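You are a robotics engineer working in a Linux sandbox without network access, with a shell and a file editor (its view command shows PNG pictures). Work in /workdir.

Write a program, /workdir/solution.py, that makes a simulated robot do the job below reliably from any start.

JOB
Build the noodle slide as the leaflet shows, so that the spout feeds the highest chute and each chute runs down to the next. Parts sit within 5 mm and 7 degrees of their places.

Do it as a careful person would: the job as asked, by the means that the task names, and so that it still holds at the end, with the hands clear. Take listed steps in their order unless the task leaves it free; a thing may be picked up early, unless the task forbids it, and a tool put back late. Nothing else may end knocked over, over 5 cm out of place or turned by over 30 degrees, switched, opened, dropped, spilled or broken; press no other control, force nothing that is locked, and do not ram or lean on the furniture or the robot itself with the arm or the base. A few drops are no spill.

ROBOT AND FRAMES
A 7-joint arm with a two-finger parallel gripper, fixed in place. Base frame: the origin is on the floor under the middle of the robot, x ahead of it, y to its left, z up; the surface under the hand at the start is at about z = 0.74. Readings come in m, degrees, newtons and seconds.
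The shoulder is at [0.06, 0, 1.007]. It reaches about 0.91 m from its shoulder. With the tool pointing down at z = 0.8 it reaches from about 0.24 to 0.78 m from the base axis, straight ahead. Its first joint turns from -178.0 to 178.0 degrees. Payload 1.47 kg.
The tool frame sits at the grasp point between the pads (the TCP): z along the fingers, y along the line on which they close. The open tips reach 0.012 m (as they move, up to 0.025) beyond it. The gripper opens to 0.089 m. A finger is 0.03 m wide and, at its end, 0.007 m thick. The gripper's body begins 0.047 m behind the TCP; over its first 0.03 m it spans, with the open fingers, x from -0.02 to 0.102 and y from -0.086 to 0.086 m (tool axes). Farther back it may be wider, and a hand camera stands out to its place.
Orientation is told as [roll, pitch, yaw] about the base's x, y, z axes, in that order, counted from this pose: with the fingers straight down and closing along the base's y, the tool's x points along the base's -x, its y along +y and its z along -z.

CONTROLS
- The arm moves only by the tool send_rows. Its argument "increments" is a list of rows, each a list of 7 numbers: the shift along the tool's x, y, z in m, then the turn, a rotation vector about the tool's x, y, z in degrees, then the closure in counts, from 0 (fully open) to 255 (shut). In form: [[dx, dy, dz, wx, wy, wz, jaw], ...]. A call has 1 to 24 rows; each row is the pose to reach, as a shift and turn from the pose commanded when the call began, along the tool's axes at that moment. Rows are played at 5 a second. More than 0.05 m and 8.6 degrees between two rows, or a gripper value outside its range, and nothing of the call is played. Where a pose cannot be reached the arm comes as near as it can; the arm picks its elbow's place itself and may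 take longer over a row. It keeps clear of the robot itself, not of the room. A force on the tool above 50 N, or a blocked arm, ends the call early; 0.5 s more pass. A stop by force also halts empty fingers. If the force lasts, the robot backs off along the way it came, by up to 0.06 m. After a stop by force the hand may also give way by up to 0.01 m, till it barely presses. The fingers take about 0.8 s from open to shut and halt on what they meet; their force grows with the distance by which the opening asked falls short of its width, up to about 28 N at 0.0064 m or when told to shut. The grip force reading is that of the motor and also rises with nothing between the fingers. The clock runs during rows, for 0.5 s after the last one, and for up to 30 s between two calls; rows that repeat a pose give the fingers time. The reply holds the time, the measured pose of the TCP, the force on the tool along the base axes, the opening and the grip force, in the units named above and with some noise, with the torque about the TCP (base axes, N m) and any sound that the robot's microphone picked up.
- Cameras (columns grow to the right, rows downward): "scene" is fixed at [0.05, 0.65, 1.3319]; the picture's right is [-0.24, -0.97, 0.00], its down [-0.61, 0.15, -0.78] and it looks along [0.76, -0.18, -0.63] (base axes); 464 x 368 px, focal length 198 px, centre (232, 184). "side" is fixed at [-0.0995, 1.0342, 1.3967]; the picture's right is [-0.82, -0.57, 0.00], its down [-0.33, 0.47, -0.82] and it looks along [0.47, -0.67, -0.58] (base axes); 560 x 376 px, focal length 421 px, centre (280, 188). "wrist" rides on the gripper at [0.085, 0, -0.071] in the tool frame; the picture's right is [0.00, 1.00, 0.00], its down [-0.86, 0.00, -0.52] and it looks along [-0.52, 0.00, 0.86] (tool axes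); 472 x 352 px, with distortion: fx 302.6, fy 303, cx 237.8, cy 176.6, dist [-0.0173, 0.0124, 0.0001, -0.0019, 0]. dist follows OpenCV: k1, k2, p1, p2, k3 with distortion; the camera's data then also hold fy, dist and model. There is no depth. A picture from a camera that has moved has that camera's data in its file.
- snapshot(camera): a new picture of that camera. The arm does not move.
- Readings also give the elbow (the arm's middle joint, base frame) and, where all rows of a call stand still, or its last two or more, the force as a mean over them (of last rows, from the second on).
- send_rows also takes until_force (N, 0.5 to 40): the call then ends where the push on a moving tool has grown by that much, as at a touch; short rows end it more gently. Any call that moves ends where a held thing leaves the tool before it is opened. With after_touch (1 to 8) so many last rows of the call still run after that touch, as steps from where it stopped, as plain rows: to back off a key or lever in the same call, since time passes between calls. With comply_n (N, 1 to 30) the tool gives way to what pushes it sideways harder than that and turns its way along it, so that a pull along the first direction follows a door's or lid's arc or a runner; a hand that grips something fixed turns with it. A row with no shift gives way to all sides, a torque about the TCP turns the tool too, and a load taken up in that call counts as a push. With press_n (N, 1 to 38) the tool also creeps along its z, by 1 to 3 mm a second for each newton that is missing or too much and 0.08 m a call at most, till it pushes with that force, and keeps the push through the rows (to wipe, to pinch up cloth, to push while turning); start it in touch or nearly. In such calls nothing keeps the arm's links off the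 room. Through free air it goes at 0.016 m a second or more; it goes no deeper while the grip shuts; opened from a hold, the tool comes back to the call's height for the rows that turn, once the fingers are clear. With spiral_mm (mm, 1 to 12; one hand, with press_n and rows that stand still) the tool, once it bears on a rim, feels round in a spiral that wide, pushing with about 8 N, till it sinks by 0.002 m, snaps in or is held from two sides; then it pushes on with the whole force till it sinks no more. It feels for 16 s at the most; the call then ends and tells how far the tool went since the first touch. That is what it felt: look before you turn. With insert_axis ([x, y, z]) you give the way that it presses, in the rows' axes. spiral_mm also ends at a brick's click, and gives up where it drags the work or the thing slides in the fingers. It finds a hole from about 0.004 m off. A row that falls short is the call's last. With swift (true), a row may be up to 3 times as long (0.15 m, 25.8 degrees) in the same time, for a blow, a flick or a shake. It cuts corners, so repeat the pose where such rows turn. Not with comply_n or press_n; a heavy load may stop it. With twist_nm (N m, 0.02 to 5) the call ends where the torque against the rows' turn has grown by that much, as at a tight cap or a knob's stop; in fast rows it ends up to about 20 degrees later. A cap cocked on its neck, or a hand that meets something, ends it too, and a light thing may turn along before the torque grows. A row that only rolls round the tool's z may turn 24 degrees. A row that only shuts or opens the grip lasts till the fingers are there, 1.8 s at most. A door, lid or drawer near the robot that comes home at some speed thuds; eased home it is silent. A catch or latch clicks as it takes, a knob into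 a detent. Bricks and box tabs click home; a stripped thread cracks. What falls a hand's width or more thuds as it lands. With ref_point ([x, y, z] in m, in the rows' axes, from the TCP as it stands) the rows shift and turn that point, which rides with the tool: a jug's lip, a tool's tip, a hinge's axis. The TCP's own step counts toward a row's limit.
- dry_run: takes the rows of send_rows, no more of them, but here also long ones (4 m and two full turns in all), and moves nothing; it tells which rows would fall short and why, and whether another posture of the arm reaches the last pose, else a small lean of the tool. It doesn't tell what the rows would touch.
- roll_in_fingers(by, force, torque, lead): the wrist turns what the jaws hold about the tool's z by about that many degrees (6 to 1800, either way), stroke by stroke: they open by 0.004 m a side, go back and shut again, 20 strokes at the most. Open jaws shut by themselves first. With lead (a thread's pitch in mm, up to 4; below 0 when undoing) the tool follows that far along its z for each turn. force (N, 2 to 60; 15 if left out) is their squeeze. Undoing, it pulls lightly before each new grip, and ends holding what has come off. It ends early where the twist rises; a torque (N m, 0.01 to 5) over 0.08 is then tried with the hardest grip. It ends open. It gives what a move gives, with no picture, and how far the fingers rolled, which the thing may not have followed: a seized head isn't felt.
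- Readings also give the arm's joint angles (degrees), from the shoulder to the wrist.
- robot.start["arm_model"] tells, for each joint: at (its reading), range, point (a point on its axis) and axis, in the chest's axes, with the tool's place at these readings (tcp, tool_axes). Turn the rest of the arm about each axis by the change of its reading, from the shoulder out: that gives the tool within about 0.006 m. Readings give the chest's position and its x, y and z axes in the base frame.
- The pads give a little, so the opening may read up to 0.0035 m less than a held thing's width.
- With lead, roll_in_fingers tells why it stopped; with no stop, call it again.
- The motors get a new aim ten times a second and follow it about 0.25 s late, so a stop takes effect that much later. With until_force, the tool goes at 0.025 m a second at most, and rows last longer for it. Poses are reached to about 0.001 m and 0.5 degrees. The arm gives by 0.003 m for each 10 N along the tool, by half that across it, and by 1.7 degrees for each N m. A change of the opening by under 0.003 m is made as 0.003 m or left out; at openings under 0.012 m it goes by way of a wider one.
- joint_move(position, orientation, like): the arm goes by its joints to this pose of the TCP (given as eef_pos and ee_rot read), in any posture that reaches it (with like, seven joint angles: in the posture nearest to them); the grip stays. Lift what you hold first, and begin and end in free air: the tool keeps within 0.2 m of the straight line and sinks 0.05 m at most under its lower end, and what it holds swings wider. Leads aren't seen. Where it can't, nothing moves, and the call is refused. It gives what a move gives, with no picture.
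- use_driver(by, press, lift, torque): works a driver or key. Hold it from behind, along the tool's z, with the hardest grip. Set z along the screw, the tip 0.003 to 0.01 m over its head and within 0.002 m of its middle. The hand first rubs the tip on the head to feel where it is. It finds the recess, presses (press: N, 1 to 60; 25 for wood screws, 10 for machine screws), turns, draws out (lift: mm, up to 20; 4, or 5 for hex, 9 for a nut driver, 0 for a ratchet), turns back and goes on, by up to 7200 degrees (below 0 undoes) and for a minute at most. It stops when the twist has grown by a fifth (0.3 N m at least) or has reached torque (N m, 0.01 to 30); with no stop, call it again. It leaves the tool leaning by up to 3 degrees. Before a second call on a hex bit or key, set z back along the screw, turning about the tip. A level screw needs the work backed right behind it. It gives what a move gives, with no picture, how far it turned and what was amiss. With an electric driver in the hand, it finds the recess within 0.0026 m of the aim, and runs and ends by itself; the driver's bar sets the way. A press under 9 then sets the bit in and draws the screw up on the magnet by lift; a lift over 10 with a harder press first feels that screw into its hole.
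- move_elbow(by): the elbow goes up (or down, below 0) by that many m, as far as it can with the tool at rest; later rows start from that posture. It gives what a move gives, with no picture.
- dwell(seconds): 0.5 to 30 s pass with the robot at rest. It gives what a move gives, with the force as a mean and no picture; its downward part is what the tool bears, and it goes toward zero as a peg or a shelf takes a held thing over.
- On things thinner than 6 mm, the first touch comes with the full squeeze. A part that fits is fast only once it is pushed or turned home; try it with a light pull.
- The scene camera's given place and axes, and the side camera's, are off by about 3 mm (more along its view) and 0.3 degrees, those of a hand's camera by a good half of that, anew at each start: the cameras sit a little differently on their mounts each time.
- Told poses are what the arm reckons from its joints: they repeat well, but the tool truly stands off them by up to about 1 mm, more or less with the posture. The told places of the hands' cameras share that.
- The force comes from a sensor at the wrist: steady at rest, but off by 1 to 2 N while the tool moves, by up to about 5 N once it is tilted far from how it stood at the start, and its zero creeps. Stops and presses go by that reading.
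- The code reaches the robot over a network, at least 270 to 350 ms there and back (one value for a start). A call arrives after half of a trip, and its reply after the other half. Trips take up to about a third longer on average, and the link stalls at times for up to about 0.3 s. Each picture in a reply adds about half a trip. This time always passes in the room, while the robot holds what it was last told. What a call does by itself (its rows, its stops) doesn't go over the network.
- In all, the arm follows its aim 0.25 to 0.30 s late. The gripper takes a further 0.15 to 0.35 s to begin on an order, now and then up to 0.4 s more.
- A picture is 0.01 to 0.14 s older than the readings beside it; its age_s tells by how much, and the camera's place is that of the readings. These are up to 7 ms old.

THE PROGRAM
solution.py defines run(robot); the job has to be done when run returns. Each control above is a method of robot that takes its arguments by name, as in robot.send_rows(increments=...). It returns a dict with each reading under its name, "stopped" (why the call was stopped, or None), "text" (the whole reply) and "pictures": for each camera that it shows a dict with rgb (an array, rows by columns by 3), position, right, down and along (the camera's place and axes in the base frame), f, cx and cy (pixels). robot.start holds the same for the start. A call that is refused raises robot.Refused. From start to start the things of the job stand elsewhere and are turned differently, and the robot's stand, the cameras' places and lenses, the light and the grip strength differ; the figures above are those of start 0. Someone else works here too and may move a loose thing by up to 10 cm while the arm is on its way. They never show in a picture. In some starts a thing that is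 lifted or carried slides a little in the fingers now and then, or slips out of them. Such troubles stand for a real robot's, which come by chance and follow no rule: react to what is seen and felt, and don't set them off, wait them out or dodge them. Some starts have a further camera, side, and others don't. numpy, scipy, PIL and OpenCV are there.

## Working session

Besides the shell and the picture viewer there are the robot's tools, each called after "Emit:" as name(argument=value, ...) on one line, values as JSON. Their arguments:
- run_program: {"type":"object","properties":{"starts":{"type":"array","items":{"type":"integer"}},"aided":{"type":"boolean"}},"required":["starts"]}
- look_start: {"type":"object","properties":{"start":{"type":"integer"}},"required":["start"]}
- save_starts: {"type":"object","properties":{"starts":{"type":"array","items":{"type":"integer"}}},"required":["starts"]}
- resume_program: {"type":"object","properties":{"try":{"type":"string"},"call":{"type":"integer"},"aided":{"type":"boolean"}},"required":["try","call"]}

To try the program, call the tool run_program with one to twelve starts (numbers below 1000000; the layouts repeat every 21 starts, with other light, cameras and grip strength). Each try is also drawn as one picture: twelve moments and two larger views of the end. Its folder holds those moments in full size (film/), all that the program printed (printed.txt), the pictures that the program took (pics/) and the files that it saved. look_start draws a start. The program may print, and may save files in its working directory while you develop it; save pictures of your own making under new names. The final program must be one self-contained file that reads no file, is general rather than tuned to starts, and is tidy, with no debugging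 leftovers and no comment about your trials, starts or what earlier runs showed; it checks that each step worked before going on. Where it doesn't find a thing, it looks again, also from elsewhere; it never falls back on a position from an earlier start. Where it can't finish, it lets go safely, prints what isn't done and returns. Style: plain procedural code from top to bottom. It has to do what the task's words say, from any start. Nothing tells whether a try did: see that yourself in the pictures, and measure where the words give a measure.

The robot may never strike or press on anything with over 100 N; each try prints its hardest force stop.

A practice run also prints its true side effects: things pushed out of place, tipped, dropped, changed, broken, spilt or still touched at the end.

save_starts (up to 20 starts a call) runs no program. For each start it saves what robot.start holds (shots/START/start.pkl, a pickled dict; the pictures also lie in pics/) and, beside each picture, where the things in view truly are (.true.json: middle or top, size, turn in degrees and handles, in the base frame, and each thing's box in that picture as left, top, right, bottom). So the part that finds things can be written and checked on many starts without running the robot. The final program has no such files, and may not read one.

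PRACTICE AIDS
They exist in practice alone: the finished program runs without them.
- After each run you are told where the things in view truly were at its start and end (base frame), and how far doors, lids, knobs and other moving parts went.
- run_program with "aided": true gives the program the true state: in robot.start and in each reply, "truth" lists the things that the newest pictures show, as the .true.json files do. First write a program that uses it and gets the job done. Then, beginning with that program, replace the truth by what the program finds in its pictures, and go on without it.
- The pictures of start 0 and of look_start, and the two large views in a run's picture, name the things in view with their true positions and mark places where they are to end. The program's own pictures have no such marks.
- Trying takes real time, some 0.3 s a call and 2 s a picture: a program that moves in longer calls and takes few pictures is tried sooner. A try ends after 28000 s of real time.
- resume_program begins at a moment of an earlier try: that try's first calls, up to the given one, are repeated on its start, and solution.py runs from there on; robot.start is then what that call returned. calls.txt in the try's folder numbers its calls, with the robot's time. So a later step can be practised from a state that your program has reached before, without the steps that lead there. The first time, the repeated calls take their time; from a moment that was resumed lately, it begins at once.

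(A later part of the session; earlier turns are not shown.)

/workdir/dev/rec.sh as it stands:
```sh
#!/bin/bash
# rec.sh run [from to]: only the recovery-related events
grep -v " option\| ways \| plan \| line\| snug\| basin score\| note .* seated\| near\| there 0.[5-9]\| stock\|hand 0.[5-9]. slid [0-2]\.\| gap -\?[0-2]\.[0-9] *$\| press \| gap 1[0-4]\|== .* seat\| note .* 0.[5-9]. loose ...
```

```bash
cd /workdir; cat src/f_plan.py src/g_look.py
```

```text
# ---------------------------------------------------------------- planning grips

APPROACH, LIFT, HOVER, RETREAT, RELEASE = 0.07, 0.018, 0.024, 0.05, 0.007
FACES = np.arange(11.25, 360, 22.5)
GRIP_DEPTHS = {'pump': (24, (16, 10, 4, -2)), 'strainer': (33, (15, 9, 3)), 'spout': (17, (10, 5, 0))}


def standing_ways(kind):
    """(frame at the middle of a grip, how far the fingertips pass it in mm, cost, whether it may seat the part)."""
    pitches, square = (0, -10, 10, -20, 20, -30, 30, -40, 40, -50, 50, -65, 65), (0, 90, 180, 270)
    if kind == 'chute':
        places = [(x / 1000, yaw, pitch, abs(x) / 40 + (pitch / 25) ** 2) for x in (0, -20, 20, -40, 40, -57, 57) for yaw in (0, 180) for pitch in pitches]
        across = [(RIM @ frame(x, roll=roll) @ frame(yaw=yaw, pitch=pitch), depth + 20 * abs(np.sin(np.radians(roll))),
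                   cost + abs(roll) / 10 + (14 - depth) / 6, abs(roll) <= 15)
                  for x, yaw, pitch, cost in places for roll in (0, -15, 15, -30, 30) for depth in (14, 6)]
        on_wall = [(RIM @ frame(x, -side * 0.018, roll=side * roll) @ frame(yaw=yaw, pitch=pitch),
                    (depth - 15 * abs(np.sin(np.radians(pitch)))) / np.cos(np.radians(pitch)), cost + 3.5, False)
                   for x, yaw, pitch, cost in places for side in (1, -1) for roll, depth in ((18, 11.5), (29, 17.5), (39, 22)) if abs(pitch) <= 50]
        return across + on_wall
    height, depths = GRIP_DEPTHS.get(kind) or (SHOULDERS[kind] - 15, (16, 8, 1, -3))
    ways = [(frame(z=height / 1000, yaw=yaw, pitch=pitch), depth, (pitch / 25) ** 2 + (depths[0] - depth) / 6, True)
            for yaw in (square if kind == 'pump' else FACES) for pitch in pitches for depth in depths]
    if kind in ('pump', 'riser'):
        ways += [(frame(z=(SHOULDERS[kind] + 7) / 1000, yaw=yaw, pitch=pitch), depth, (pitch / 25) ** 2 + (26 - depth) / 5, True)
                 for yaw in square for pitch in pitches[:9] for depth in (5, 2.5, 0, -2)]
    return ways


def fallen_ways(kind):
    """More ways, as above, for a part that lies or leans: from its side or its foot, on a chute's end wall or collar, on a nozzle."""
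    slants = [sign * pitch for sign in (1, -1) for pitch in (30, 37, 45, 53, 60, 75, 90, 105, 120, 127, 135, 143, 150, 170)]
    if kind == 'chute':
        ways = [(RIM @ frame(x, roll=roll) @ frame(yaw=yaw, pitch=pitch), depth, 3 + abs(x) / 0.04 + (pitch / 30) ** 2, False)
                for x in (0, -0.035, 0.035, -0.058, 0.058) for yaw in (0, 180) for pitch in (0, -20, 20, -40, 40)
                for roll in (-90, 90, 180) for depth in (12, 5)]
        ways += [(RIM @ frame(-0.0727, 0, -0.012, yaw, pitch) @ frame(0.015 * np.sign(pitch) * -1), 0, 4, False)
                 for yaw in (90, 270) for pitch in (-53, -45, -37, 37, 45, 53)]
        return ways + [(frame(z=z, yaw=yaw, pitch=pitch), depth, 3, False)
                       for z in (0.002, 0.007) for yaw in FACES for pitch in slants if abs(pitch) > 110 for depth in (4, -2)]
    length, yaws = LENGTHS[kind], (0, 90, 180, 270) if kind == 'pump' else FACES
    ways = [(frame(z=height / 1000, yaw=yaw, pitch=pitch), depth, 1 + abs(height - length / 2) / 30 + (10 - depth) / 4, False)
            for height in (0, *np.linspace(13, length - 13, max(2, length // 36)), length) for yaw in yaws for pitch in slants for depth in (10, 4, -1)]
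    if kind == 'spout':
        ways += [(frame(x, 0, 0.02, yaw, pitch), depth, 3, False)
                 for x in (0.034, 0.042) for yaw in (0, 180) for pitch in range(-90, 181, 15) for depth in (10, 4)]
    return ways + [(frame(z=length / 2000, yaw=yaw, roll=roll), depth, 3, False) for yaw in FACES - 11.25 for roll in (-90, 90) for depth in (8, 3)]


@cache
def grips(kind, fallen):
    """The ways in which the fingers get a fair hold of a part, each with the tool's frame in the part's and the width."""
    model, found = S.shapes[kind], []
    points = np.vstack([model.skin, model.edge[model.crease]])
    for middle, depth, cost, seats in standing_ways(kind) + (fallen_ways(kind) if fallen else []):
        x, y, z = apply(inverse(middle @ DOWN), points).T
        tip, on_wall = depth / 1000, kind == 'chute' and abs(middle[1, 3]) > 0.01
        between = (z > tip - 0.047) & (abs(y) < (0.015 if on_wall else 1))
        inner, outer = (y[between & (abs(x) < 0.015 + more / 2) & (z < tip + more)] for more in (-0.004, 0.001))
        nozzle = kind == 'spout' and (abs(y) > 0.014)[(abs(x) < 0.017) & (z < tip + 0.002) & (points[:, 0] > 0.017)].any()
        if len(inner) > 8 and np.ptp(outer) < min(0.009 if on_wall else 0.07, np.ptp(inner) + 0.0015) and not nozzle:
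            at = middle @ DOWN @ frame(0, (outer.max() + outer.min()) / 2, tip - tip_depth(np.ptp(outer)))
            if box_gap(at, hand_boxes(np.ptp(outer) + 0.004)[2:], model.skin) > 0.003:
                end_on = np.exp(-(np.linalg.norm(unit((at @ S.mount - middle)[:3, 3])[:2]) / 0.35) ** 2) * (kind in (*PEGS, 'riser'))
                found.append(SimpleNamespace(at=at, width=np.ptp(outer), opening=np.ptp(outer) + (0.01 if fallen else 0.022 if seats else 0.012),
                                             cost=cost + 40 * middle[2, 3] * end_on, seats=seats))
    return found


def things(without=None):
    """(kind, frame) of the basin and of the parts whose places are known."""
    basin = [] if S.basin is None else [('basin', S.basin), ('basin wall', S.basin)]
    return basin + [(part.kind, part.T) for part in S.parts if part is not without and part is not S.held and part.T is not None]


def world(without=None):
    return cKDTree(np.vstack([S.clutter, skin_of(things(without))]))


def reach(tools, lift, back):
    """Postures for tool frames, for them lifted and for them drawn back, and the cost of each set."""
    q, cost = np.zeros((3, len(tools), 7)), np.full(len(tools), np.inf)
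    fine = (tools[:, 2, 2] < -0.3) & (tools[:, 2, 3] > TABLE)
    q[0, fine], cost[fine] = postures(tools[fine])
    for k, goals in ((1, shifted(tools, [0, 0, lift])), (2, tools @ frame(z=-back))):
        fine = np.isfinite(cost)
        q[k, fine], ok = solve(goals[fine], q[0, fine], 12)
        cost[fine] += np.where(ok, 0, np.inf)
    return q, cost


def squeeze(gap):
    return 6 * np.maximum(0, 1 - gap / 0.018) ** 2


def crowding(q, width, cloud, least):
    """The cost of how near the hand comes to things in these three postures and between them."""
    gap = 0.04
    for found in clearances(np.array([q[0], q[1], q[2], (q[0] + q[2]) / 2]), width, cloud):
        gap = min(gap, found)
        if gap < least:
            return np.inf
    return squeeze(gap)


def grip_costs(ways, frames, back):
    """For each frame of a part and each grip: the arm's postures, their cost, and that of the fingers' nearness to the table."""
    tools = np.reshape(frames, (-1, 1, 4, 4)) @ np.array([grip.at for grip in ways])
    gap = lowest(tools, np.array([hand_boxes(grip.width) for grip in ways])) - TABLE
    q, cost = np.zeros((*gap.shape, 3, 7)), np.full(gap.shape, np.inf)
    found, cost[gap > 0] = reach(tools[gap > 0], HOVER, back)
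    q[gap > 0] = found.transpose(1, 0, 2)
    return q, cost, squeeze(gap + 0.006)


def cheapest_chain(cost, ways, standing, seats, toll):
    """The price and the (frame, grip) pairs of the best chain of moves from frame 0 to one of the seats that follow it."""
    own, first = np.array([grip.cost for grip in ways]), 1 + seats
    seated = np.where([grip.seats for grip in ways], cost[1:first].min(0), np.inf)
    value = np.full(len(cost), np.inf)
    for _ in range(4):
        onward = (cost[first:] + value[first:, None]).min(0, initial=np.inf) + toll
        totals = cost + own + np.minimum(onward, np.where(standing[:, None], seated, np.inf))
        value = totals.min(1)
    at, pairs = 0, []
    while np.isfinite(value[0]) and not 0 < at < first:
        g = totals[at].argmin()
        to = 1 + cost[1:first, g].argmin() if standing[at] and seated[g] <= onward[g] else first + (cost[first:, g] + value[first:]).argmin()
        pairs, at = pairs + [(at, g), (to, g)], to
    return value[0], pairs


def free_spots(part, near):
    """Roomy places on the table within easy reach, the best first, as frames."""
    x, y = np.mgrid[-0.4:0.41:0.02, TABLE_FRONT + 0.05:0.2:0.02]
    spots = apply(S.area, np.c_[x.ravel(), y.ravel(), np.zeros(x.size)])
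    room = cKDTree(world(part).data[:, :2]).query(spots[:, :2])[0]
    room = np.minimum(room, y.ravel() - TABLE_FRONT + 0.02)
    cost = (25 * np.maximum(0, 0.11 - room) + 8 * np.maximum(0, abs(np.linalg.norm(spots[:, :2] - S.shoulder[:2], axis=1) - 0.5) - 0.08)
            + 2 * np.linalg.norm(spots[:, :2] - near[:2], axis=1) + 3 * np.maximum(0, abs(x.ravel()) - 0.28)
            + np.where(room > 0.04, 0, np.inf))
    while np.isfinite(cost.min()):
        spot = spots[cost.argmin()]
        cost[np.linalg.norm(spots - spot, axis=1) < 0.09] = np.inf
        yield frame(*spot[:2], TABLE)


def rests_at(part, T, spot, rests):
    """Frames in which a part, now at T, can rest at this spot clear of other things; a lying round part keeps its top side."""
    cloud, skin = world(part), S.shapes[part.kind].skin[::4]
    side = {'chute': 360, 'spout': 360, 'pump': 90}.get(part.kind, 22.5)
    roll = frame(yaw=side * round((180 - np.degrees(np.arctan2(T[2, 1], T[2, 0]))) / side))
    frames = [spot @ frame(yaw=yaw) @ resting(part.kind, *rest) @ roll for rest in rests for yaw in range(0, 360, 30)]
    return [T for T in frames if cloud.query(apply(T, skin), distance_upper_bound=0.03)[0].min() > 0.018]


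def doubt(part, T):
    """Forgets where a part is, and trusts later sightings at T less."""
    S.mirages.append((part.kind, middle_of(part.kind, T)))
    part.T = None


def plan_move(part, step, direct, awkward):
    """The first move of the cheapest chain that seats a part: at once if direct, or after it was set down elsewhere or otherwise."""
    cloud, toll = world(part), 5 + 3 * part.moves
    ways, seats = grips(part.kind, awkward), len(step.places)
    frames = [part.T, *S.basin @ step.places]
    q, cost, near = map(np.concatenate, zip(grip_costs(ways, frames[:1], APPROACH), grip_costs(ways, frames[1:], RETREAT)))
    for tried in S.tried:
        tools = part.T @ np.array([grip.at for grip in ways])
        cost[0] += 2 * np.exp(-(np.linalg.norm((tools - tried)[:, :3, 3], axis=1) / 0.02) ** 2 - (angle_between(tools, tried) / 25) ** 2)
    checked, spots = set(), islice(free_spots(part, part.T[:3, 3]), 3)
    while len(checked) < 4000:
        usable, standing = np.flatnonzero(np.isfinite(cost + near).any(0)), tilt_of(np.array(frames)) <= 8
        standing[0] &= direct
        price, pairs = cheapest_chain((cost + near)[:, usable], [ways[g] for g in usable], standing, seats, toll)
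        pairs = [(f, usable[g]) for f, g in pairs]
        for f, g in set(pairs) - checked:
            near[f, g] = crowding(q[f, g], ways[g].width + RELEASE if 0 < f <= seats else ways[g].opening, cloud, 0.003 - 0.002 * awkward)
        if not checked.issuperset(pairs):
            checked.update(pairs)
            continue
        good_enough = price < toll + 2 or (pairs and len(frames) > 1 + seats)
        if good_enough or not np.isfinite(cost[0] + near[0]).any() or (spot := next(spots, None)) is None:
            break
        more = rests_at(part, part.T, spot, [(0, 0)] + RESTS[part.kind][:3] * int(tilt_of(part.T) > 8))
        frames += more
        q, cost, near = map(np.concatenate, zip((q, cost, near), grip_costs(ways, more, APPROACH)))
    log('plan', len(ways), len(frames), len(checked), len(pairs) // 2, quiet=True)
    if not pairs or not checked.issuperset(pairs):
        return None
    to, g = pairs[1]
    return SimpleNamespace(grip=ways[g], goal=frames[to], q=q[0, g, 2], price=price, seating=to <= seats)


def steps():
    """The leaflet's steps: name, kind of part, its place in the basin's frame, and the turns that fit as well."""
    square, posts = (0, 90, 180, 270), list(PEGS)
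    plan = [('strainer', 'strainer', (*RING, BASIN_FLOOR), range(0, 360, 90)), ('pump', 'pump', (*PUMP_FRAME, BASIN_FLOOR), square)]
    plan += [(post, post, (*PEGS[post], PEG_FOOT), square) for post in posts]
    plan += [('chute on the ' + post, 'chute', (*PEGS[post], PEG_FOOT + SHOULDERS[post]), [yaw]) for post, yaw in zip(posts, (180, -90, 0))]
    plan += [('riser', 'riser', (*PUMP_FRAME, BASIN_FLOOR + SHOULDERS['pump']), square),
             ('spout', 'spout', (*PUMP_FRAME, BASIN_FLOOR + SHOULDERS['pump'] + SHOULDERS['riser']), [0])]
    return [SimpleNamespace(name=name, kind=kind, places=np.array([frame(*np.divide(place, 1000), yaw) for yaw in yaws]))
            for name, kind, place, yaws in plan]
# ---------------------------------------------------------------- looking round

EYE = np.array([[0, 0, 1, 0], [1, 0, 0, 0], [0, 1, 0, 0], [0, 0, 0, 1.0]])
SURVEY = [(0, -0.1), (-0.3, -0.12), (-0.3, 0.12), (0, 0.1), (0.3, 0.12), (0.3, -0.12)]


def snap():
    take_reading(S.robot.dwell(seconds=0.5), S.aim)
    return make_view(S.robot.snapshot(camera='wrist')['pictures']['wrist'], tool(), S.reading['grip_width'])


def look_at(target, distance, views):
    """Adds a view of the target to the views, from another side than those that show it already."""
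    cameras = np.array([frame(*target, yaw, pitch) @ frame(-distance * share) @ EYE
                        for yaw in range(0, 360, 20) for pitch in (54, 66, 78, 90, 102, 114) for share in (0.9, 1.1)])
    tools = cameras @ inverse(S.mount)
    q, cost = postures(tools)
    cost += abs(q - joints()).sum(1) / 500 + 1.5 * (1 + cameras[:, 2, 2]) + np.maximum(0, -25 - q[:, 1]) / 5
    for view in views:
        if in_picture(view, apply(to_camera(view), target), 30):
            apart = np.linalg.norm(cameras[:, :3, 2] - unit(target - view.told[:3, 3]), axis=1)
            cost += 3 * np.exp(-(apart / 0.35) ** 2) + 0.7 * np.exp(-(angle_between(cameras, view.told) / 60) ** 2)
    cloud = world()
    order = np.argsort(cost)[:np.isfinite(cost).sum()]
    roomy = (k for k, gap in zip(order, clearances(q[order], FULL_OPEN, cloud)) if gap > 0.025)
    if len(order) and any(travel(tools[k], q[k], cloud) for k in islice(roomy, 5)):
        set_jaw(FULL_OPEN)
        views.append(snap())


def showing(kind, T, views):
    """The views that show most of a thing, the nearest first."""
    points = apply(T, S.shapes[kind].skin[::20])
    views = [view for view in views if in_picture(view, apply(to_camera(view), points)).mean() > 0.5]
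    return sorted(views, key=lambda view: np.linalg.norm(view.told[:3, 3] - T[:3, 3]))


def fit_basin(T, views):
    """The basin's frame near T, if the views confirm it."""
    views = showing('basin', T, views)[:4] or views[-1:]
    others = [('basin wall', T)] + [(part.kind, T @ part.place) for part in S.parts if part.place is not None]
    others += [(S.held.kind, tool() @ S.held.in_hand)] if S.held else []
    found = fit('basin', T, views, [0.004, 0.004, 0.001, 0, 0, 0.02], others)
    score, count = edge_score('basin', found, views, others)
    log('basin score %.2f %d' % (score, count), ((found - T)[:3, 3] * 1e3).round(1), round(yaw_of(found) - yaw_of(T), 1))
    if count < 60:
        return S.basin
    return frame(*found[:2, 3], T[2, 3], yaw_of(found)) if score > 0.38 else None


def set_basin(T):
    S.basin = T
    for part in S.parts:
        if part.place is not None:
            part.T = T @ part.place


def find_basin(targets):
    """Looks at one target after the other till the basin shows."""
    views = []
    for target in targets:
        count = len(views)
        look_at(target, 0.5, views)
        if len(views) > count:
            score, T = spot_basin(views[-1])
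            T = fit_basin(T, views[-1:]) if score > 0.35 else None
            if T is not None:
                return set_basin(T)
    raise Trouble('the basin is not in sight')


def free_places(kind):
    """The steps' places (basin frame) that are open to a part of this kind."""
    taken = [part.place[:3, 3] for part in S.parts if part.place is not None]
    return [step.places for step in S.steps if step.kind == kind and not any(np.allclose(step.places[0, :3, 3], at) for at in taken)]


def note(part, T, score, views):
    """Notes a part that was fitted at T as seated, if the views agree with that as well, or else as loose or lost."""
    part.T, part.place = None, None
    for places in free_places(part.kind):
        seats = S.basin @ places
        k = angle_between(seats, T).argmin()
        near = showing(part.kind, seats[k], views)[:5]
        if near and np.linalg.norm((seats[k] - T)[:3, 3]) < 0.016:
            snug = confidence(part.kind, fit(part.kind, seats[k], near, SNUG, things(), reaches=FINE), near, things())
            log('snug %.2f' % snug)
            if snug > max(SURE - 0.04, score - 0.08):
                part.T, part.place = seats[k], places[k]
    if part.T is None and score > SURE:
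        part.T = frame(*T[:2, 3], TABLE, yaw_of(T)) if upright(T) else shifted(T, [0, 0, max(0, TABLE - bottom(part.kind, T))])
    log('note', part.kind, '%.2f' % score, 'lost' if part.T is None else 'loose' if part.place is None else 'seated', part=part, T=T)


def refit(part, views, spread=None):
    """Fits a part anew where it is taken to be."""
    if spread or upright(part.T) or part.place is not None:
        return note(part, *settle(part.kind, part.T, views, things(part), spread or (ON_TABLE if upright(part.T) else LOOSE)), views)
    for view in showing(part.kind, part.T, views)[:5]:
        mark_news(view, things(part))
    note(part, *settle_fallen(part.kind, part.T, views, things(part)), views)


def carries(part):
    """Whether another part is seated on this one."""
    return part.place is not None and any(other.place is not None and np.allclose(other.place[:2, 3], part.place[:2, 3])
                                          and other.place[2, 3] > part.place[2, 3] for other in S.parts)


def check_parts(views):
    """Fits the known parts anew where the views show them, and forgets those that are no longer there."""
    for part in sorted((part for part in S.parts if part.T is not None), key=lambda part: -part.T[2, 3]):
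        if not carries(part) and len(showing(part.kind, part.T, views)) > 1:
            refit(part, views)


def search_parts(views, fallen):
    """Looks in the views for the parts whose places are unknown; returns whether all are known now."""
    lost = [part for part in S.parts if part.T is None]
    for kind, T in locate([part.kind for part in lost], views, fallen) if lost else ():
        part = next(part for part in lost if part.kind == kind and part.T is None)
        note(part, T, confidence(kind, T, showing(kind, T, views)[:5], things()), views)
    return all(part.T is not None for part in S.parts)


def survey(views, rounds):
    """Adds views of the whole work area."""
    for x, y in (SURVEY + SURVEY[::-1])[:6 * rounds]:
        look_at(apply(S.area, np.array([x, y, 0.03])), 0.5, views)


def first_look():
    """Finds the basin, the camera's true seat, the parts and whatever else stands about."""
    S.floor, S.basin = TABLE + 0.28, None
    S.parts = [SimpleNamespace(kind=step.kind, T=None, place=None, moves=0) for step in S.steps]
    find_basin([np.r_[S.shoulder[:2] + radius * np.array([np.cos(turn), np.sin(turn)]), TABLE]
                for radius in (0.56, 0.7, 0.4) for turn in np.radians([40, 5, -35, -70, 75])])
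    S.area, views = frame(*S.basin[:2, 3], TABLE, yaw_of(S.basin)), []
    survey(views, 2)
    T = fit_basin(S.basin, views)
    if T is None:
        raise Trouble('the basin has moved')
    set_basin(calibrate(T, views))
    if not search_parts(views, False):
        survey(views, 1)
        search_parts(views, False) or search_parts(views, True)
    S.clutter = map_clutter(views, things()[1:])
    S.floor = TABLE + 0.05
    for _ in range(4):
        look_at(S.basin[:3, 3], 0.27, views)
    set_basin(calibrate(S.basin, views + views[-4:]))
    S.floor, S.surveyed = TABLE, True
    log('survey', views=views)


def rise():
    """Takes the empty hand up, over the height of anything loose."""
    hand = tool()
    if hand[2, 3] < TABLE + 0.26:
        line(hand @ frame(z=-0.03))
        q = raised(joints(), [TABLE + 0.27])[0]
        if q is not None and path_clear([joints(), q], S.reading['grip_width'], world(), None, 0.008):
            joint_move(forward(q)[0][0], q)


def take_stock(near):
    """Looks again, first round the place of a trouble and then everywhere, till all things are accounted for."""
    rise()
    S.floor, views = TABLE + 0.17, []
    try:
        for target in [near] * 3 + [S.basin[:3, 3]] * 2:
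            look_at(np.r_[target[:2], TABLE + 0.05], 0.42, views)
        T = fit_basin(S.basin, views)
        if T is None:
            find_basin([S.basin[:3, 3]] * 4)
        else:
            set_basin(T)
        for attempt in range(3):
            check_parts(views)
            if search_parts(views, True):
                break
            survey(views, 1)
        S.floor = TABLE + 0.1
        for part in S.parts:
            if part.T is not None and part.place is None and not upright(part.T):
                for _ in range(3):
                    look_at(middle_of(part.kind, part.T), 0.28, views)
                refit(part, views)
    finally:
        S.floor = TABLE
        log('stock', views=views)
```

```bash
cd /workdir; cat src/h_job.py
```

```text
# ---------------------------------------------------------------- picking and putting

IN_HAND = [0.003, 0.0008, 0.003, 0.02, 0.1, 0.05]


def pads_frame(T):
    """A frame between the pads with y along the closing line and z as near as can be to the part's axis."""
    axes = tool() @ frame(z=0.012)
    x = unit(np.cross(axes[:3, 1], T[:3, 2]) + 0.01 * axes[:3, 0])
    axes[:3, 0], axes[:3, 2] = x, np.cross(x, axes[:3, 1])
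    return axes


def approach(part, step, direct):
    """Takes the open hand to the part and looks closely; plans anew till the plan suits what it sees."""
    for look in range(4):
        before = part.T
        plan = (tilt_of(before) <= 8 and plan_move(part, step, direct, False)) or plan_move(part, step, direct, True)
        if not plan:
            raise Hemmed(f'no way to take the {part.kind}')
        log('==', step.name, 'seat' if plan.seating else 'move', 'price %.1f grip %.1f' % (plan.price, plan.grip.cost))
        set_jaw(min(plan.grip.opening, FULL_OPEN * (1 - S.jaw / 255)))
        if not travel(before @ plan.grip.at @ frame(z=-APPROACH), plan.q, world()):
            S.tried.append(before @ plan.grip.at)
            raise Trouble(f'no way to the {part.kind}')
        set_jaw(plan.grip.opening)
        view = snap()
        refit(part, [view], ON_TABLE if upright(before) else PROPPED)
        log('near', part=part, T=part.T, view=view)
        if part.T is None:
            doubt(part, before)
            raise Trouble(f'the {part.kind} is not where it was')
        if direct and part.place is not None:
            return None
        if np.linalg.norm((part.T - before)[:3, 3]) < 0.008 and angle_between(part.T, before) < 7:
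            S.tried.append(before @ plan.grip.at)
            return plan
    raise Trouble(f'the {part.kind} is not seen clearly')


def still_there(part):
    """Whether a new picture shows the part where it was."""
    view, others = snap(), things(part)
    T = fit(part.kind, part.T, [view], SNUG, others, reaches=(8, *FINE))
    log('there %.2f' % confidence(part.kind, T, [view], others), part=part, T=T, view=view)
    return confidence(part.kind, T, [view], others) > 0.34


def pick(part, grip):
    """Grips the part, measures how it sits in the fingers and lifts it."""
    goal, others = part.T @ grip.at, things(part)
    for gap in (0.045, 0):
        line(goal @ frame(z=-gap), 0.01, until_force=6)
        if (inverse(goal) @ tool())[2, 3] < -gap - 0.003 or not still_there(part):
            line(goal @ frame(z=-APPROACH))
            raise Trouble(f'the {part.kind} is not where it was')
    set_jaw(0)
    width = S.reading['grip_width']
    if abs(width - grip.width) > 0.005 or width < 0.001:
        log('width %.1f/%.1f' % (width * 1e3, grip.width * 1e3))
        set_jaw(grip.opening)
        raise Trouble(f'the fingers missed the {part.kind}')
    view, T = snap(), shifted(part.T, tool()[:3, 1] * ((tool() - goal)[:3, 3] @ tool()[:3, 1]))
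    axes = pads_frame(T)
    T = fit(part.kind, T, [view], [0.003, 0.0015, 0.001, 0.005, 0.005, 0.12], others, axes)
    seen = fit(part.kind, T, [view], IN_HAND if grip.seats else IN_HAND[:3] + [0.1] * 3, others, axes)
    T = seen if confidence(part.kind, seen, [view], others) > confidence(part.kind, T, [view], others) + 0.05 else T
    part.in_hand, part.bias, part.width, S.held = inverse(tool()) @ T, inverse(seen) @ T, width, part
    part.place, part.moves = None, part.moves + 1
    S.clutter = S.clutter[cKDTree(skin_of([(part.kind, T)])[:, :2]).query(S.clutter[:, :2])[0] > 0.015]
    log('held %.2f w %.1f/%.1f' % (confidence(part.kind, seen, [view], others), width * 1e3, grip.width * 1e3), 'moved' * (T is seen), part=part, T=T, view=view, bias=part.bias)
    line(shifted(S.aim, [0, 0, LIFT]), 0.006)


def slides(kind, T, axes, view):
    """The frames, slid and pivoted from T between the pads, that lay most of the part's edges on edges in the picture."""
    model, camera = S.shapes[kind], to_camera(view)
    edges = cv2.Canny(view.image.astype(np.uint8), 14, 28, L2gradient=True) > 0
    gy, gx = np.gradient(view.image, axis=(0, 1))
    heading = np.arctan2(2 * (gx * gy).sum(2), (gx * gx - gy * gy).sum(2))
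    near = np.array([np.exp(-0.5 * (ndimage.distance_transform_edt(~(edges & (np.cos(heading - k * np.pi / 6) > 0.8))) / 2.5) ** 2)
                     for k in range(12)])
    shifts, found = np.mgrid[-0.015:0.016:0.0015, 0:1, -0.006:0.005:0.0015].reshape(3, -1).T @ axes[:3, :3].T, []
    for pitch in range(-60, 61, 3):
        for z in (-0.024, -0.012, 0, 0.012):
            at = axes @ frame(z=z, pitch=pitch) @ inverse(axes) @ T
            shown = visible_edges(kind, at, view)[::2]
            points = apply(camera @ at, model.edge[shown])
            along = pixels(view, apply(camera @ at, model.edge[shown] + 1e-4 * model.along[shown])) - pixels(view, points)
            sector = (np.arctan2(along[:, 0], -along[:, 1]) * 12 / np.pi).round().astype(int) % 12
            points = points + (shifts @ camera[:3, :3].T)[:, None]
            spots = np.clip(pixels(view, points).round().astype(int), 0, np.array(view.size) - 1)
            merit = ((near[sector, spots[..., 1], spots[..., 0]] - 0.4) * in_picture(view, points)).sum(1)
            found.append((merit.max(), shifted(at, shifts[merit.argmax()])))
    return [at for _, at in heapq.nlargest(8, found, lambda option: option[0])]


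def between_pads(part, T):
    """Whether a part in this frame would fill the gap between the pads."""
    x, y, z = apply(inverse(tool()) @ T, S.shapes[part.kind].skin).T
    inside = y[(abs(x) < 0.016) & (z < tip_depth(part.width) + 0.001) & (z > -0.03)]
    return len(inside) > 3 and np.ptp(inside) > part.width - 0.003


def evidence(kind, T, view, others):
    score, count = edge_score(kind, T, [view], others)
    return (score - 0.25) * np.sqrt(count)


def look_in_hand(part, view):
    """Measures anew how the part sits in the fingers; returns how far it has slid (m)."""
    before, skin = tool() @ part.in_hand, S.shapes[part.kind].skin
    axes, others, guess = pads_frame(before), things(), before @ inverse(part.bias)
    options = [fit(part.kind, guess, [view], IN_HAND, others, axes, FINE)]
    far = part.kind == 'chute' and confidence('chute', options[0], [view], others) < SURE
    for x in (0, -0.03, 0.03, -0.06, 0.06)[:5 if far else 1]:
        start = guess @ RIM @ frame(x) @ inverse(RIM)
        slipped = [fit(part.kind, T, [view], IN_HAND, others, axes, (8, *FINE)) for T in slides(part.kind, start, axes, view)]
        options += [T for T in slipped if between_pads(part, T)]
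    slid = np.linalg.norm(apply(np.array(options), skin) - apply(guess, skin), axis=2).max(1)
    merit = np.array([evidence(part.kind, T, view, others) for T in options]) - 40 * slid
    merit[0] += 0.4
    part.in_hand = inverse(tool()) @ options[merit.argmax()] @ part.bias
    log('hand %.2f slid %.1f' % (confidence(part.kind, options[merit.argmax()], [view], others), slid[merit.argmax()] * 1e3), part=part, T=tool() @ part.in_hand, view=view)
    return slid[merit.argmax()]


def go_over(part, goals):
    """Carries the held part to just over the easiest of the goals; returns which."""
    cloud = world()
    tools = np.array(goals) @ inverse(part.in_hand)
    q, cost = reach(tools, HOVER, RETREAT)
    cost += abs(q[0, :, 6] - joints()[6]) / 200
    for k in np.flatnonzero(np.isfinite(cost)):
        cost[k] += crowding(q[:, k], part.width + RELEASE, cloud, 0.001)
    for k in np.argsort(cost)[:min(3, np.isfinite(cost).sum())]:
        hovers = np.array([shifted(tools[k], [0, 0, HOVER + more]) for more in (0.016, 0.008, 0)])
        over, ok = solve(hovers, q[1, k], 12)
        if travel(hovers[ok.argmax()], over[ok.argmax()], cloud):
            return k
    raise Trouble(f'no way to put down the {part.kind}')


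def gap_under(part, goal):
    return (tool() @ part.in_hand)[2, 3] - goal[2, 3]


def lower(part, goal, height, beyond):
    """Brings the held part to a height over the goal, then down, at most so far beyond it; returns whether it touched."""
    end = goal @ inverse(part.in_hand)
    touched = (line(shifted(end, [0, 0, height + 0.006]), 0.005, until_force=5)
               or line(shifted(end, [0, 0, -beyond]), 0.003, until_force=4))
    log('gap %.1f' % (gap_under(part, goal) * 1e3), '' if touched else 'NO TOUCH')
    return touched


def press(part, force, rows, turn=0):
    """Presses the held part downward, giving way sideways, while it turns by some degrees about its axis."""
    up = tool()[2, :3]
    increments = [[0, 0, 0, *(up * turn * min(1, k / 3)).tolist(), S.jaw] for k in range(1, rows + 1)]
    take_reading(S.robot.send_rows(increments=increments, press_n=force, comply_n=1.5, insert_axis=(-up).tolist(),
                                   ref_point=part.in_hand[:3, 3].tolist()))


def ease_in(part, goal, depth):
    """Lets the lead-in of the seat guide the part home under a light push, turning it a little to and fro."""
    lever = np.linalg.norm(((tool() @ part.in_hand) - pads_frame(goal))[:2, 3])
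    for turn in (0, 3.5, -7, 10.5, -14):
        press(part, float(np.clip(0.2 / (lever + 0.001), 3, 8)), 14 if turn == 0 else 9, turn)
        log('press %.1f: %.1f' % (turn, gap_under(part, goal) * 1e3), ((inverse(goal) @ tool() @ part.in_hand)[:2, 3] * 1e3).round(1))
        if gap_under(part, goal) < depth / 2:
            press(part, float(np.clip(0.2 / (lever + 0.001), 3, 8)), 4)
            break
        if gap_under(part, goal) > depth + 0.002:
            break
    press(part, 1, 6)


def let_go(part, T):
    """Opens the fingers, draws them back and looks where the part has ended."""
    part.T, S.held = T, None
    set_jaw(part.width + RELEASE)
    line(S.aim @ frame(z=-RETREAT), 0.008)
    view = snap()
    if bottom(part.kind, T) > TABLE + 0.004 and (basin := fit_basin(S.basin, [view])) is not None:
        part.T = basin @ inverse(S.basin) @ T
        set_basin(basin)
    refit(part, [view], ON_TABLE if upright(T) else PROPPED)
    log('put', part=part, T=part.T, view=view)


def seat(part, step):
    """Seats the held part in its place; where it does not go in, looks again and tries a little to the side."""
    depth = {'strainer': 0.007, 'pump': 0.011}.get(part.kind, 0.014)
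    asides = [np.zeros(3), *circle(0.0025, 0, 5)[[0, 2, 4, 1, 3]]]
    for attempt in range(10):
        place = step.places[go_over(part, S.basin @ step.places)]
        view = snap()
        slid = look_in_hand(part, view)
        basin = fit_basin(S.basin, [view])
        if basin is None:
            raise Trouble('the basin is not where it was')
        set_basin(basin)
        if slid > 0.005:
            continue
        goal = S.basin @ place
        if not lower(part, shifted(goal, asides.pop(0)), depth, 0.009):
            line(shifted(tool(), [0, 0, HOVER]))
            raise Trouble(f'nothing bears the {part.kind} at its place')
        if 0.003 < gap_under(part, goal) < depth + 0.004:
            ease_in(part, goal, depth)
        look_in_hand(part, snap())
        if gap_under(part, goal) < max(0.004, depth / 2) and tilt_of(tool() @ part.in_hand) < 8:
            return let_go(part, goal)
        line(shifted(tool(), [0, 0, max(0.008, HOVER - gap_under(part, goal))]), 0.006)
        if not asides:
            break
    raise Trouble(f'the {part.kind} does not go in')


def set_down(part, goals):
    """Puts the held part on the table in one of these frames."""
    for attempt in range(3):
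        goal = goals[go_over(part, goals)]
        if look_in_hand(part, snap()) < 0.004:
            break
    lower(part, goal, 0.006, 0.03)
    let_go(part, goal)


def free_hand():
    """Gets rid of a held part gently: on a free spot if there is a way to one, else on whatever lies below."""
    for rests in ([(0, 0)], RESTS[S.held.kind]) if S.held else ():
        for spot in islice(free_spots(S.held, tool()[:3, 3]), 3):
            try:
                return set_down(S.held, rests_at(S.held, tool() @ S.held.in_hand, spot, rests))
            except Trouble as trouble:
                print(trouble)
                if not S.held:
                    return
    if S.held:
        part, S.held = S.held, None
        line(shifted(tool(), [0, 0, TABLE + 0.03 - tool()[2, 3]]), 0.015, until_force=5)
        set_jaw(part.width + 0.015)
        part.T = None


# ---------------------------------------------------------------- the job

def seated(step):
    """The part that sits in a step's place, if any."""
    return next((part for part in S.parts if part.kind == step.kind and part.place is not None
                 and np.allclose(part.place[:3, 3], step.places[0][:3, 3])), None)


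def move(part, direct):
    """Moves a part once: into its place if direct and if that can be done, or else to where it can be gripped better."""
    step = next(step for step in S.steps if step.kind == part.kind and (seated(step) is part or not seated(step)))
    S.focus = part.T[:3, 3]
    plan = approach(part, step, direct)
    if plan:
        pick(part, plan.grip)
        S.focus = None
        seat(part, step) if plan.seating else set_down(part, [plan.goal])
        if part.T is None or (plan.seating and part.place is None):
            raise Trouble(f'the {part.kind} did not stay in its place')


def strokes(part):
    """Short level ways that take a part away from the things beside it, the best first."""
    skin, cloud = apply(part.T, S.shapes[part.kind].skin[::4]), world(part).data
    beside, ways = cKDTree(cloud[cloud[:, 2] > skin[:, 2].min() + 0.005]), circle(0.028, 0, 16)
    start, half, end = (np.array([beside.query(skin + way * share)[0].min() for way in ways]) for share in (0, 0.5, 1))
    inland = apply(inverse(S.area), skin.mean(0) + ways)[:, 1] > TABLE_FRONT + 0.04
    return [ways[k] for k in np.argsort(-end) if inland[k] and half[k] > start[k] + 0.003 and end[k] > start[k] + 0.008]


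def drag(part):
    """Draws a low part toward open space with the tips of the shut fingers on its top; returns whether there was a way."""
    skin, cloud = apply(part.T, S.shapes[part.kind].skin), world(part)
    top = skin[(skin[:, 2] - 0.2 * np.linalg.norm((skin - skin.mean(0))[:, :2], axis=1)).argmax()]
    for stroke in strokes(part) if np.ptp(skin[:, 2]) < 0.06 else ():
        tools = np.array([frame(*top, np.degrees(np.arctan2(stroke[1], stroke[0])) + yaw, pitch, roll) @ DOWN @ frame(z=-tip_depth(0))
                          for yaw in (0, 180) for pitch in (0, -10, 10) for roll in (0, -20, 20, -40, 40)])
        (q, cost), (ends, more) = reach(tools, HOVER, APPROACH), reach(shifted(tools, stroke), HOVER, RETREAT)
        cost += more + (180 - tilt_of(tools)) / 10
        for k in np.flatnonzero(np.isfinite(cost)):
            cost[k] += crowding(q[:, k], 0, cloud, 0.002) + crowding(ends[:, k], 0, cloud, 0.002)
        if np.isfinite(cost.min()):
            goal = tools[cost.argmin()]
            set_jaw(0)
            if travel(goal @ frame(z=-APPROACH), q[2, cost.argmin()], world()):
                if not line(shifted(goal, [0, 0, 0.012]), 0.01, until_force=5) and line(shifted(goal, [0, 0, -0.008]), 0.003, until_force=3):
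                    line(shifted(S.aim, stroke), 0.003, press_n=3, insert_axis=(-goal[2, :3]).tolist())
                log('drag', (stroke * 1e3).round(), part=part, T=part.T)
                line(S.aim @ frame(z=-RETREAT), 0.008)
                part.T = None
                take_stock(top)
                return True
    return False


def make_room(part):
    """One move that helps a hemmed-in part into the open: its own, a drag, a neighbour's, or undoing the last step."""
    footprint = cKDTree(apply(part.T, S.shapes[part.kind].skin)[:, :2])
    near = [other for other in S.parts if other is not part and other.T is not None
            and footprint.query(apply(other.T, S.shapes[other.kind].skin)[:, :2])[0].min() < 0.07]
    movers = [part] + sorted((other for other in near if other.place is None), key=lambda other: footprint.query(other.T[:2, 3])[0])
    if any(other.place is not None for other in near):
        movers.append(next(filter(None, map(seated, reversed(S.steps)))))
    for mover in movers:
        try:
            move(mover, False)
            S.hemmed = None if mover is part else part
            return
        except Hemmed:
            if mover is part and drag(part):
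                return
    doubt(part, part.T)
    raise Trouble(f'no way to take the {part.kind}')


def do_step(step):
    """Makes the next move toward a step."""
    if S.hemmed and S.hemmed.T is not None and S.hemmed.place is None:
        return make_room(S.hemmed)
    loose = [part for part in S.parts if part.kind == step.kind and part.T is not None and part.place is None]
    if not loose:
        raise Trouble(f'no {step.kind} in sight')
    part = min(loose, key=lambda part: np.linalg.norm(part.T[:2, 3] - S.shoulder[:2]))
    try:
        S.hemmed = None
        move(part, True)
    except Hemmed:
        S.hemmed = part


def start_up(robot):
    S.robot, S.reading, S.jaw, S.held, S.focus, S.hemmed = robot, robot.start, 0, None, None, None
    S.arm = {key: np.array(value, float) for key, value in robot.start['arm_model'].items()}
    S.chest = np.array(robot.start['chest position'])
    S.shoulder = S.chest + S.arm['point'][1]
    S.mount, S.trim = inverse(tool()) @ camera_frame(robot.start['pictures']['wrist']), np.eye(4)
    S.aim, S.shapes, S.steps = tool(), kit_shapes(), steps()
    S.sights = {kind: sight_table(kind) for kind in RESTS}
    S.basin, S.clutter, S.floor, S.surveyed = None, np.zeros((1, 3)), TABLE, False
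    S.parts, S.mirages, S.tried = [], [], []


def run(robot):
    start_up(robot)
    troubles, unsure, checked = 0, False, False
    for turn in range(70):
        try:
            free_hand()
            if not S.surveyed:
                first_look()
            elif unsure:
                take_stock(tool()[:3, 3] if S.focus is None else S.focus)
            step, unsure = next((step for step in S.steps if not seated(step)), None), False
            if step:
                checked = False
                do_step(step)
            elif checked:
                break
            else:
                take_stock(S.basin[:3, 3])
                checked = True
        except Trouble as trouble:
            print(trouble)
            troubles, unsure = troubles + 1, True
            if troubles > 14:
                break
    try:
        free_hand()
        rise()
    except Trouble as trouble:
        print(trouble)
    missing = [step.name for step in S.steps if not seated(step)]
    print('not done: ' + ', '.join(missing) if missing else 'the noodle slide is built')
    log('end')
```

```bash
cd /workdir; ls runs | tail -12; dev/rec.sh 031_start106 | cut -c1-5000
```

```text
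030_start92
030_start93
030_start96
030_start99
031_start102
031_start106
031_start107
031_start108
031_start94
031_start95
031_start97
031_start98
 110 survey|129 there 0.06 [-17,-95,0] y-31|131 the strainer is not where it was|163 note strainer 0.12 lost [-4,-97,1] y-30|STOP joint_move the held thing left the tool|256 the part slipped out of the fingers|287 note riser 0.25 lost [50,-37,65] y-43 t0/92|287 note riser 0.75 [0,1,0] y-0 t92/92|323 note riser 0.76 [0,1,0] y-0 t92/92|STOP joint_move the held thing left the tool|454 the part slipped out of the fingers|483 note riser 0.72 [0,1,0] y-0 t92/92|515 note riser 0.75 [0,1,0] y-0 t92/92|650 DROP chute|687 note riser 0.74 [0,1,0] y-0 t92/92|687 note chute 0.71 [-2,0,0] y-0 t36/37|732 note chute 0.72 [-2,0,0] y-0 t37/37|757 note riser 0.78 [0,1,0] y-0 t92/92|757 == short post move 11.7 grip 1.6|778 note chute 0.73 [-2,0,0] y-0 t36/37|792 held 0.74 w 40.0/39.9 [-2,0,0] y0 t36/37|804 hand 0.71 slid 4.0 [-3,2,-1] y-0 t2/5|1004 held 0.69 w 39.2/40.1 [-3,1,0] y0 t0/1|1031 == riser move 22.0 grip 4.5|1059 note riser 0.77 [-1,1,-1] y-0 t92/92|1072 held 0.74 w 21.6/22.1 [-1,1,0] y-0 t92/92|1086 hand 0.67 slid 11.2 [2,0,-1] y0 t5/4|1189 DROP spout|1219 note spout 0.77 [-1,0,0] y-1 t96/95|1264 note spout 0.75 [-1,0,0] y-1 t94/95|1264 == riser move 18.0 grip 0.2|1350 == tall post move 8.3 grip 0.0|1410 == medium post move 8.6 grip 0.2|1470 == short post move 14.3 grip 0.0|1525 == tall post move 8.1 grip 0.1|1582 == medium post move 12.9 grip 0.2|1664 drag [-26. 11. 0.] [-3,0,0] y-2 t94/95|1699 note chute 0.67 [-1,3,-2] y-0|1699 note spout 0.74 [0,0,0] y-0 t96/95|1737 note spout 0.75 [0,0,0] y-0 t95/95|1737 == short post move 9.8 grip 0.0|1795 no way to take the spout|1838 note chute 0.65 [-2,3,-2] y-0|1838 note spout 0.74 [0,1,0] y-0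 t95/95|1874 note spout 0.77 [0,1,0] y-0 t95/95|1874 no way to take the spout|1918 note chute 0.64 [-2,4,-2] y-0|1918 note spout 0.74 [0,1,0] y-0 t95/95|1952 note spout 0.76 [0,1,0] y-1 t94/95|1952 no way to take the spout|1992 note chute 0.68 [-4,3,-4] y-1|1992 note spout 0.74 [0,0,0] y-0 t96/95|2030 note spout 0.76 [0,0,0] y-0 t95/95|2030 no way to take the spout|2072 note spout 0.77 [0,0,0] y-0 t95/95|2110 note spout 0.74 [0,0,0] y-0 t95/95|2110 no way to take the spout|2150 note chute 0.62 [-1,3,-1] y-0|STOP joint_move the held thing left the tool|2396 the part slipped out of the fingers|2902 no spout in sight|2991 note spout 0.42 [-25,-17,6] y-100 t18/95|3034 note spout 0.43 [-20,-17,15] y-90 t153/95|3034 == riser move 24.2 grip 0.5|3115 == tall post move 20.4 grip 0.2|3182 == medium post move 15.5 grip 0.0|3253 == short post move 14.5 grip 0.2|3323 == spout move 44.0 grip 3.0|3336 note spout 0.29 lost [-20,-18,16] y-95 t153/95|3336 the spout is not where it was|3370 note spout 0.59 [-18,-498,-3] y18 t118/95|3416 note spout 0.50 [-9,-523,-6] y13 t73/95|3416 no way to take the spout|3790 refused 2 [ 41. 41. 2. 37. 7. 97. 124.] [ 16.6 -4.2 2.2 100.5 -9.|3816 no spout in sight|4011 no spout in sight|4200 no spout in sight|4383 no spout in sight|4577 no spout in sight|4577 not done: spout|4577 end
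```

```bash
cd /workdir; dev/rec.sh 031_start97 | cut -c1-7000; cat dev/hook_drop.py
```

```text
 108 survey|238 DROP short post|269 note short post 0.66 [1,-1,0] y-4 t91/91|298 note short post 0.65 [1,-1,0] y-5 t91/91|343 drag [-28. 0. 0.] [16,5,0] y-7 t91/91|376 note chute 0.66 [1,3,-2] y-1|376 note short post 0.65 [1,-1,0] y-2 t91/91|408 note short post 0.65 [1,-1,0] y-2 t91/91|408 == short post move 36.1 grip 3.3|427 note short post 0.60 [0,-1,0] y-2 t91/91|439 held 0.62 w 31.6/30.7 [0,-1,0] y-2 t91/91|465 note short post 0.55 [0,-2,0] y-2 t91/91|465 put [0,-2,0] y-2 t91/91|465 == short post move 21.4 grip 4.2|484 note short post 0.59 [1,-2,-1] y-4 t92/91|496 held 0.59 w 31.2/31.5 [1,-1,0] y-3 t92/91|708 DROP chute|742 note chute 0.72 [2,-2,0] y-0 t85/85|791 note chute 0.70 [2,-2,0] y-0 t85/85|791 == short post move 30.5 grip 4.3|817 note chute 0.75 [1,-2,0] y-0 t85/85|829 held 0.72 w 17.9/19.9 moved [2,-2,0] y0 t83/82|847 hand 0.44 slid 17.5 [3,-3,-19] y2 t86/66|858 gap -13.1 |864 note chute 0.82 [0,-1,-1] y-0 t85/85|864 put [0,-1,1] y-0 t85/85|864 == short post move 17.3 grip 3.7|878 note chute 0.68 [0,-1,0] y-0 t86/85|891 held 0.66 w 5.1/5.5 [0,-1,1] y-1 t86/85|1114 put [1,-3,0] y-1|1147 DROP spout|1178 note strainer 0.40 lost [-78,50,-21] y37 t10/90|1178 note spout 0.75 [1,-1,1] y1 t95/95|1178 note strainer 0.62 [0,-1,0] y-0 t90/90|1228 note strainer 0.60 [0,-1,0] y0 t90/90|1248 note spout 0.78 [1,-1,1] y1 t95/95|1294 drag [-26. -11. 0.] [10,2,-5] y-24 t90/75|1331 note spout 0.69 [1,-1,0] y1 t95/95|1331 note strainer 0.62 [1,0,0] y2 t90/90|1368 note strainer 0.62 [1,-1,1] y5 t91/90|1394 note spout 0.77 [1,-1,1] y1 t95/95|1394 == strainer move 32.3 grip 4.5|1436 note strainer 0.63 [1,-1,1] y3 t91/90|1450 held 0.58 w 50.7/52.4 [0,-2,0] y0 t90/90|1452 no route [ 26.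 14. -1. 122. -10. 55. 60.] [ 61.3 39.2 -4.1 88.9 -|1452 no way to put down the strainer|1452 no way to put down the strainer|1452 no way to put down the strainer|1452 no way to put down the strainer|1452 no route [ 21. 14. -0. 122. -3. 58. 82.] [ 61.3 39.2 -4.1 88.9 -2|1452 no route [ 26. 14. -1. 122. -10. 55. 60.] [ 61.3 39.2 -4.1 88.9 -|1452 no route [ 29. 12. -2. 126. -16. 49. 38.] [ 61.3 39.2 -4.1 88.9 -|1452 no way to put down the strainer|1452 no route [ 27. 32. -3. 96. -13. 58. 31.] [ 61.3 39.2 -4.1 88.9 -2|1452 no route [19. 35. -1. 90. -3. 69. 80.] [ 61.3 39.2 -4.1 88.9 -24.|1452 no route [23. 35. -2. 91. -8. 65. 55.] [ 61.3 39.2 -4.1 88.9 -24.|1452 no way to put down the strainer|1452 no route [ 18. 37. -4. 88. -13. 59. 22.] [ 61.3 39.2 -4.1 88.9 -2|1452 no route [15. 41. -2. 79. -9. 68. 47.] [ 61.3 39.2 -4.1 88.9 -24.|1452 no route [11. 43. -1. 76. -5. 74. 71.] [ 61.3 39.2 -4.1 88.9 -24.|1452 no way to put down the strainer|1516 note spout 0.70 [1,-1,1] y0 t96/95|1516 note strainer 0.64 [0,-1,0] y0 t91/91|1550 note strainer 0.64 [1,-1,0] y-0 t91/91|1578 note spout 0.77 [1,-1,1] y1 t95/95|1578 == strainer move 42.8 grip 4.5|1617 note strainer 0.62 [0,-1,-1] y-1 t91/91|1630 held 0.57 w 50.7/52.4 [0,-1,-1] y-1 t91/91|1633 no route [ 32. 31. -3. 100. -16. 81. 67.] [ 63.9 41.9 -6. 85.3 -2|1633 no way to put down the strainer|1633 no way to put down the strainer|1633 no way to put down the strainer|1633 no way to put down the strainer|1633 no route [23. 33. -1. 95. -4. 87. 84.] [ 63.9 41.9 -6. 85.3 -25.5|1633 no route [ 32. 31. -3. 100. -16. 81. 67.] [ 63.9 41.9 -6. 85.3 -2|1633 no route [ 13. 30. 1. 101. 7. 84. 102.] [ 63.9 41.9 -6. 85.3 -25.|1633 no way to put down the strainer|1633 no route [ 20. 55. -1. 59. -6. 101. 80.] [ 63.9 41.9 -6. 85.3 -25|1633 no route [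 11. 50. 1. 66. 6. 98. 102.] [ 63.9 41.9 -6. 85.3 -25.5|1633 no route [ 29. 49. -4. 70. -17. 91. 60.] [ 63.9 41.9 -6. 85.3 -25|1633 no way to put down the strainer|1633 no route [ 28. 47. -8. 76. -28. 74. 35.] [ 63.9 41.9 -6. 85.3 -25|1633 no route [ 32. 34. -11. 101. -40. 49. 21.] [ 63.9 41.9 -6. 85.3 -|1633 no route [ 34. 25. -18. 118. -55. 23. 8.] [ 63.9 41.9 -6. 85.3 -2|1633 no way to put down the strainer|1697 note spout 0.70 [0,-2,0] y-0 t96/95|1697 note strainer 0.64 [1,-1,-1] y1 t91/91|1734 note strainer 0.62 [1,-1,0] y1 t91/91|1757 note spout 0.76 [1,-2,1] y1 t95/95|1757 == strainer move 50.0 grip 4.1|1800 note strainer 0.53 [-1,0,1] y4 t91/91|1813 held 0.49 w 51.1/52.5 [0,-1,0] y3 t91/91|1816 no route [ 26. 36. -1. 92. -6. 89. -118.] [ 61.1 54.1 -2.1 62.3 -|1816 no way to put down the strainer|1816 no way to put down the strainer|1816 no way to put down the strainer|1816 no way to put down the strainer|1816 no route [ 26. 36. -1. 92. -6. 89. -118.] [ 61.1 54.1 -2.1 62.3 -|1816 no route [ 16. 34. 1. 94. 6. 88. -100.] [ 61.1 54.1 -2.1 62.3 -20|1816 no route [ 7. 27. 3. 106. 18. 79. -84.] [ 61.1 54.1 -2.1 62.3 -20|1816 no way to put down the strainer|1816 no route [ 5. 46. 4. 74. 16. 92. -81.] [ 61.1 54.1 -2.1 62.3 -20.|1816 no route [ 32. 48. -4. 73. -19. 90. -142.] [ 61.1 54.1 -2.1 62.3 |1816 no route [ 73. 19. -49. 149. 0. -16. 95.] [ 61.1 54.1 -2.1 62.3 -|1816 no way to put down the strainer|1816 no route [ 62. 38. -45. 111. -19. 35. 166.] [ 61.1 54.1 -2.1 62.3|1816 no route [ 29. 21. -16. 137. -0. -14. 81.] [ 61.1 54.1 -2.1 62.3 |1816 no route [ 54. 26. -41. 125. -50. 10. 163.] [ 61.1 54.1 -2.1 62.3|1816 no way to put down the strainer|1878 note spout 0.73 [1,-1,1] y0 t96/95|1878 note strainer 0.63 [0,-1,1] y0 t90/90|1912 note strainer 0.62 [1,-1,1] y1 t91/90|1937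 note spout 0.78 [1,-1,1] y1 t95/95|1937 == strainer move 56.4 grip 4.5|1980 note strainer 0.62 [0,0,1] y1 t90/90|1992 held 0.55 w 50.7/52.4 [0,-1,0] y0 t90/90|1995 no route [ 32. 30. -3. 100. -16. 80. 67.] [ 63.9 40.4 -6.1 87.8 -|1995 no way to put down the strainer|1995 no way to put down the strainer|1995 no way to put down the strainer|1995 no way to put down the strainer|1995 no route [23. 33. -1. 96. -5. 86. 84.] [ 63.9 40.4 -6.1 87.8 -26.|1995 no route [ 32. 30. -3. 100. -16. 80. 67.] [ 63.9 40.4 -6.1 87.8 -|1995 no route [ 13. 30. 1. 101. 7. 84. 102.] [ 63.9 40.4 -6.1 87.8 -26|1995 no way to put down the strainer|1995 no route [ 20. 54. -1. 60. -6. 101. 80.] [ 63.9 40.4 -6.1 87.8 -2|1995 no route [ 11. 50. 1. 67. 6. 98. 102.] [ 63.9 40.4 -6.1 87.8 -26.|1995 no route [ 29. 48. -4. 71. -17. 90. 60.] [ 63.9 40.4 -6.1 87.8 -2|1995 no way to put down the strainer|1995 no route [ 28. 47. -8. 76. -28. 73. 34.] [ 63.9 40.4 -6.1 87.8 -2|1995 no route [ 32. 33. -11. 101. -40. 48. 21.] [ 63.9 40.4 -6.1 87.8 |1995 no route [ 34. 25. -18. 118. -53. 23. 7.] [ 63.9 40.4 -6.1 87.8 -|1995 no way to put down the strainer|2060 note spout 0.70 [1,-1,1] y-0 t97/95|2060 note strainer 0.64 [0,-1,0] y2 t91/91|2094 note strainer 0.62 [0,-1,0] y2 t91/91|2122 note spout 0.77 [1,-1,1] y1 t95/95|2122 == strainer move 63.6 grip 4.1|2161 note strainer 0.60 [0,-1,1] y3 t92/91|2174 held 0.57 w 51.1/52.5 moved [0,-1,0] y1 t91/91|2176 no route [25. 35. -1. 92. -5. 89. 61.] [ 62.2 54.8 -4.7 61.1 -18.|2176 no way to put down the strainer|2176 no way to put down the strainer|2176 no way to put down the strainer|2176 no way to put down the strainer|2176 no route [25. 35. -1. 92. -5. 89. 61.]


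_joint_move = joint_move
_count = {}
def joint_move(goal, q, splits=2):
    rng = np.random.default_rng(int(abs(S.reading['time']) * 1000))
    part = S.held
    if part and part.kind in DROP_KINDS:
        if id(part) not in _count:
            _count[id(part)] = int(rng.integers(1, 4)) if rng.random() < DROP_P else 0
        _count[id(part)] -= 1
        if _count[id(part)] == 0:
            via = joints() + (q - joints()) * rng.uniform(.1, .9)
            _joint_move(forward(via)[0][0], via)
            S.held.T, S.held = None, None
            set_jaw(part.width + 0.008)
            raise Trouble('DROP ' + part.kind)
    return _joint_move(goal, q, splits)
```

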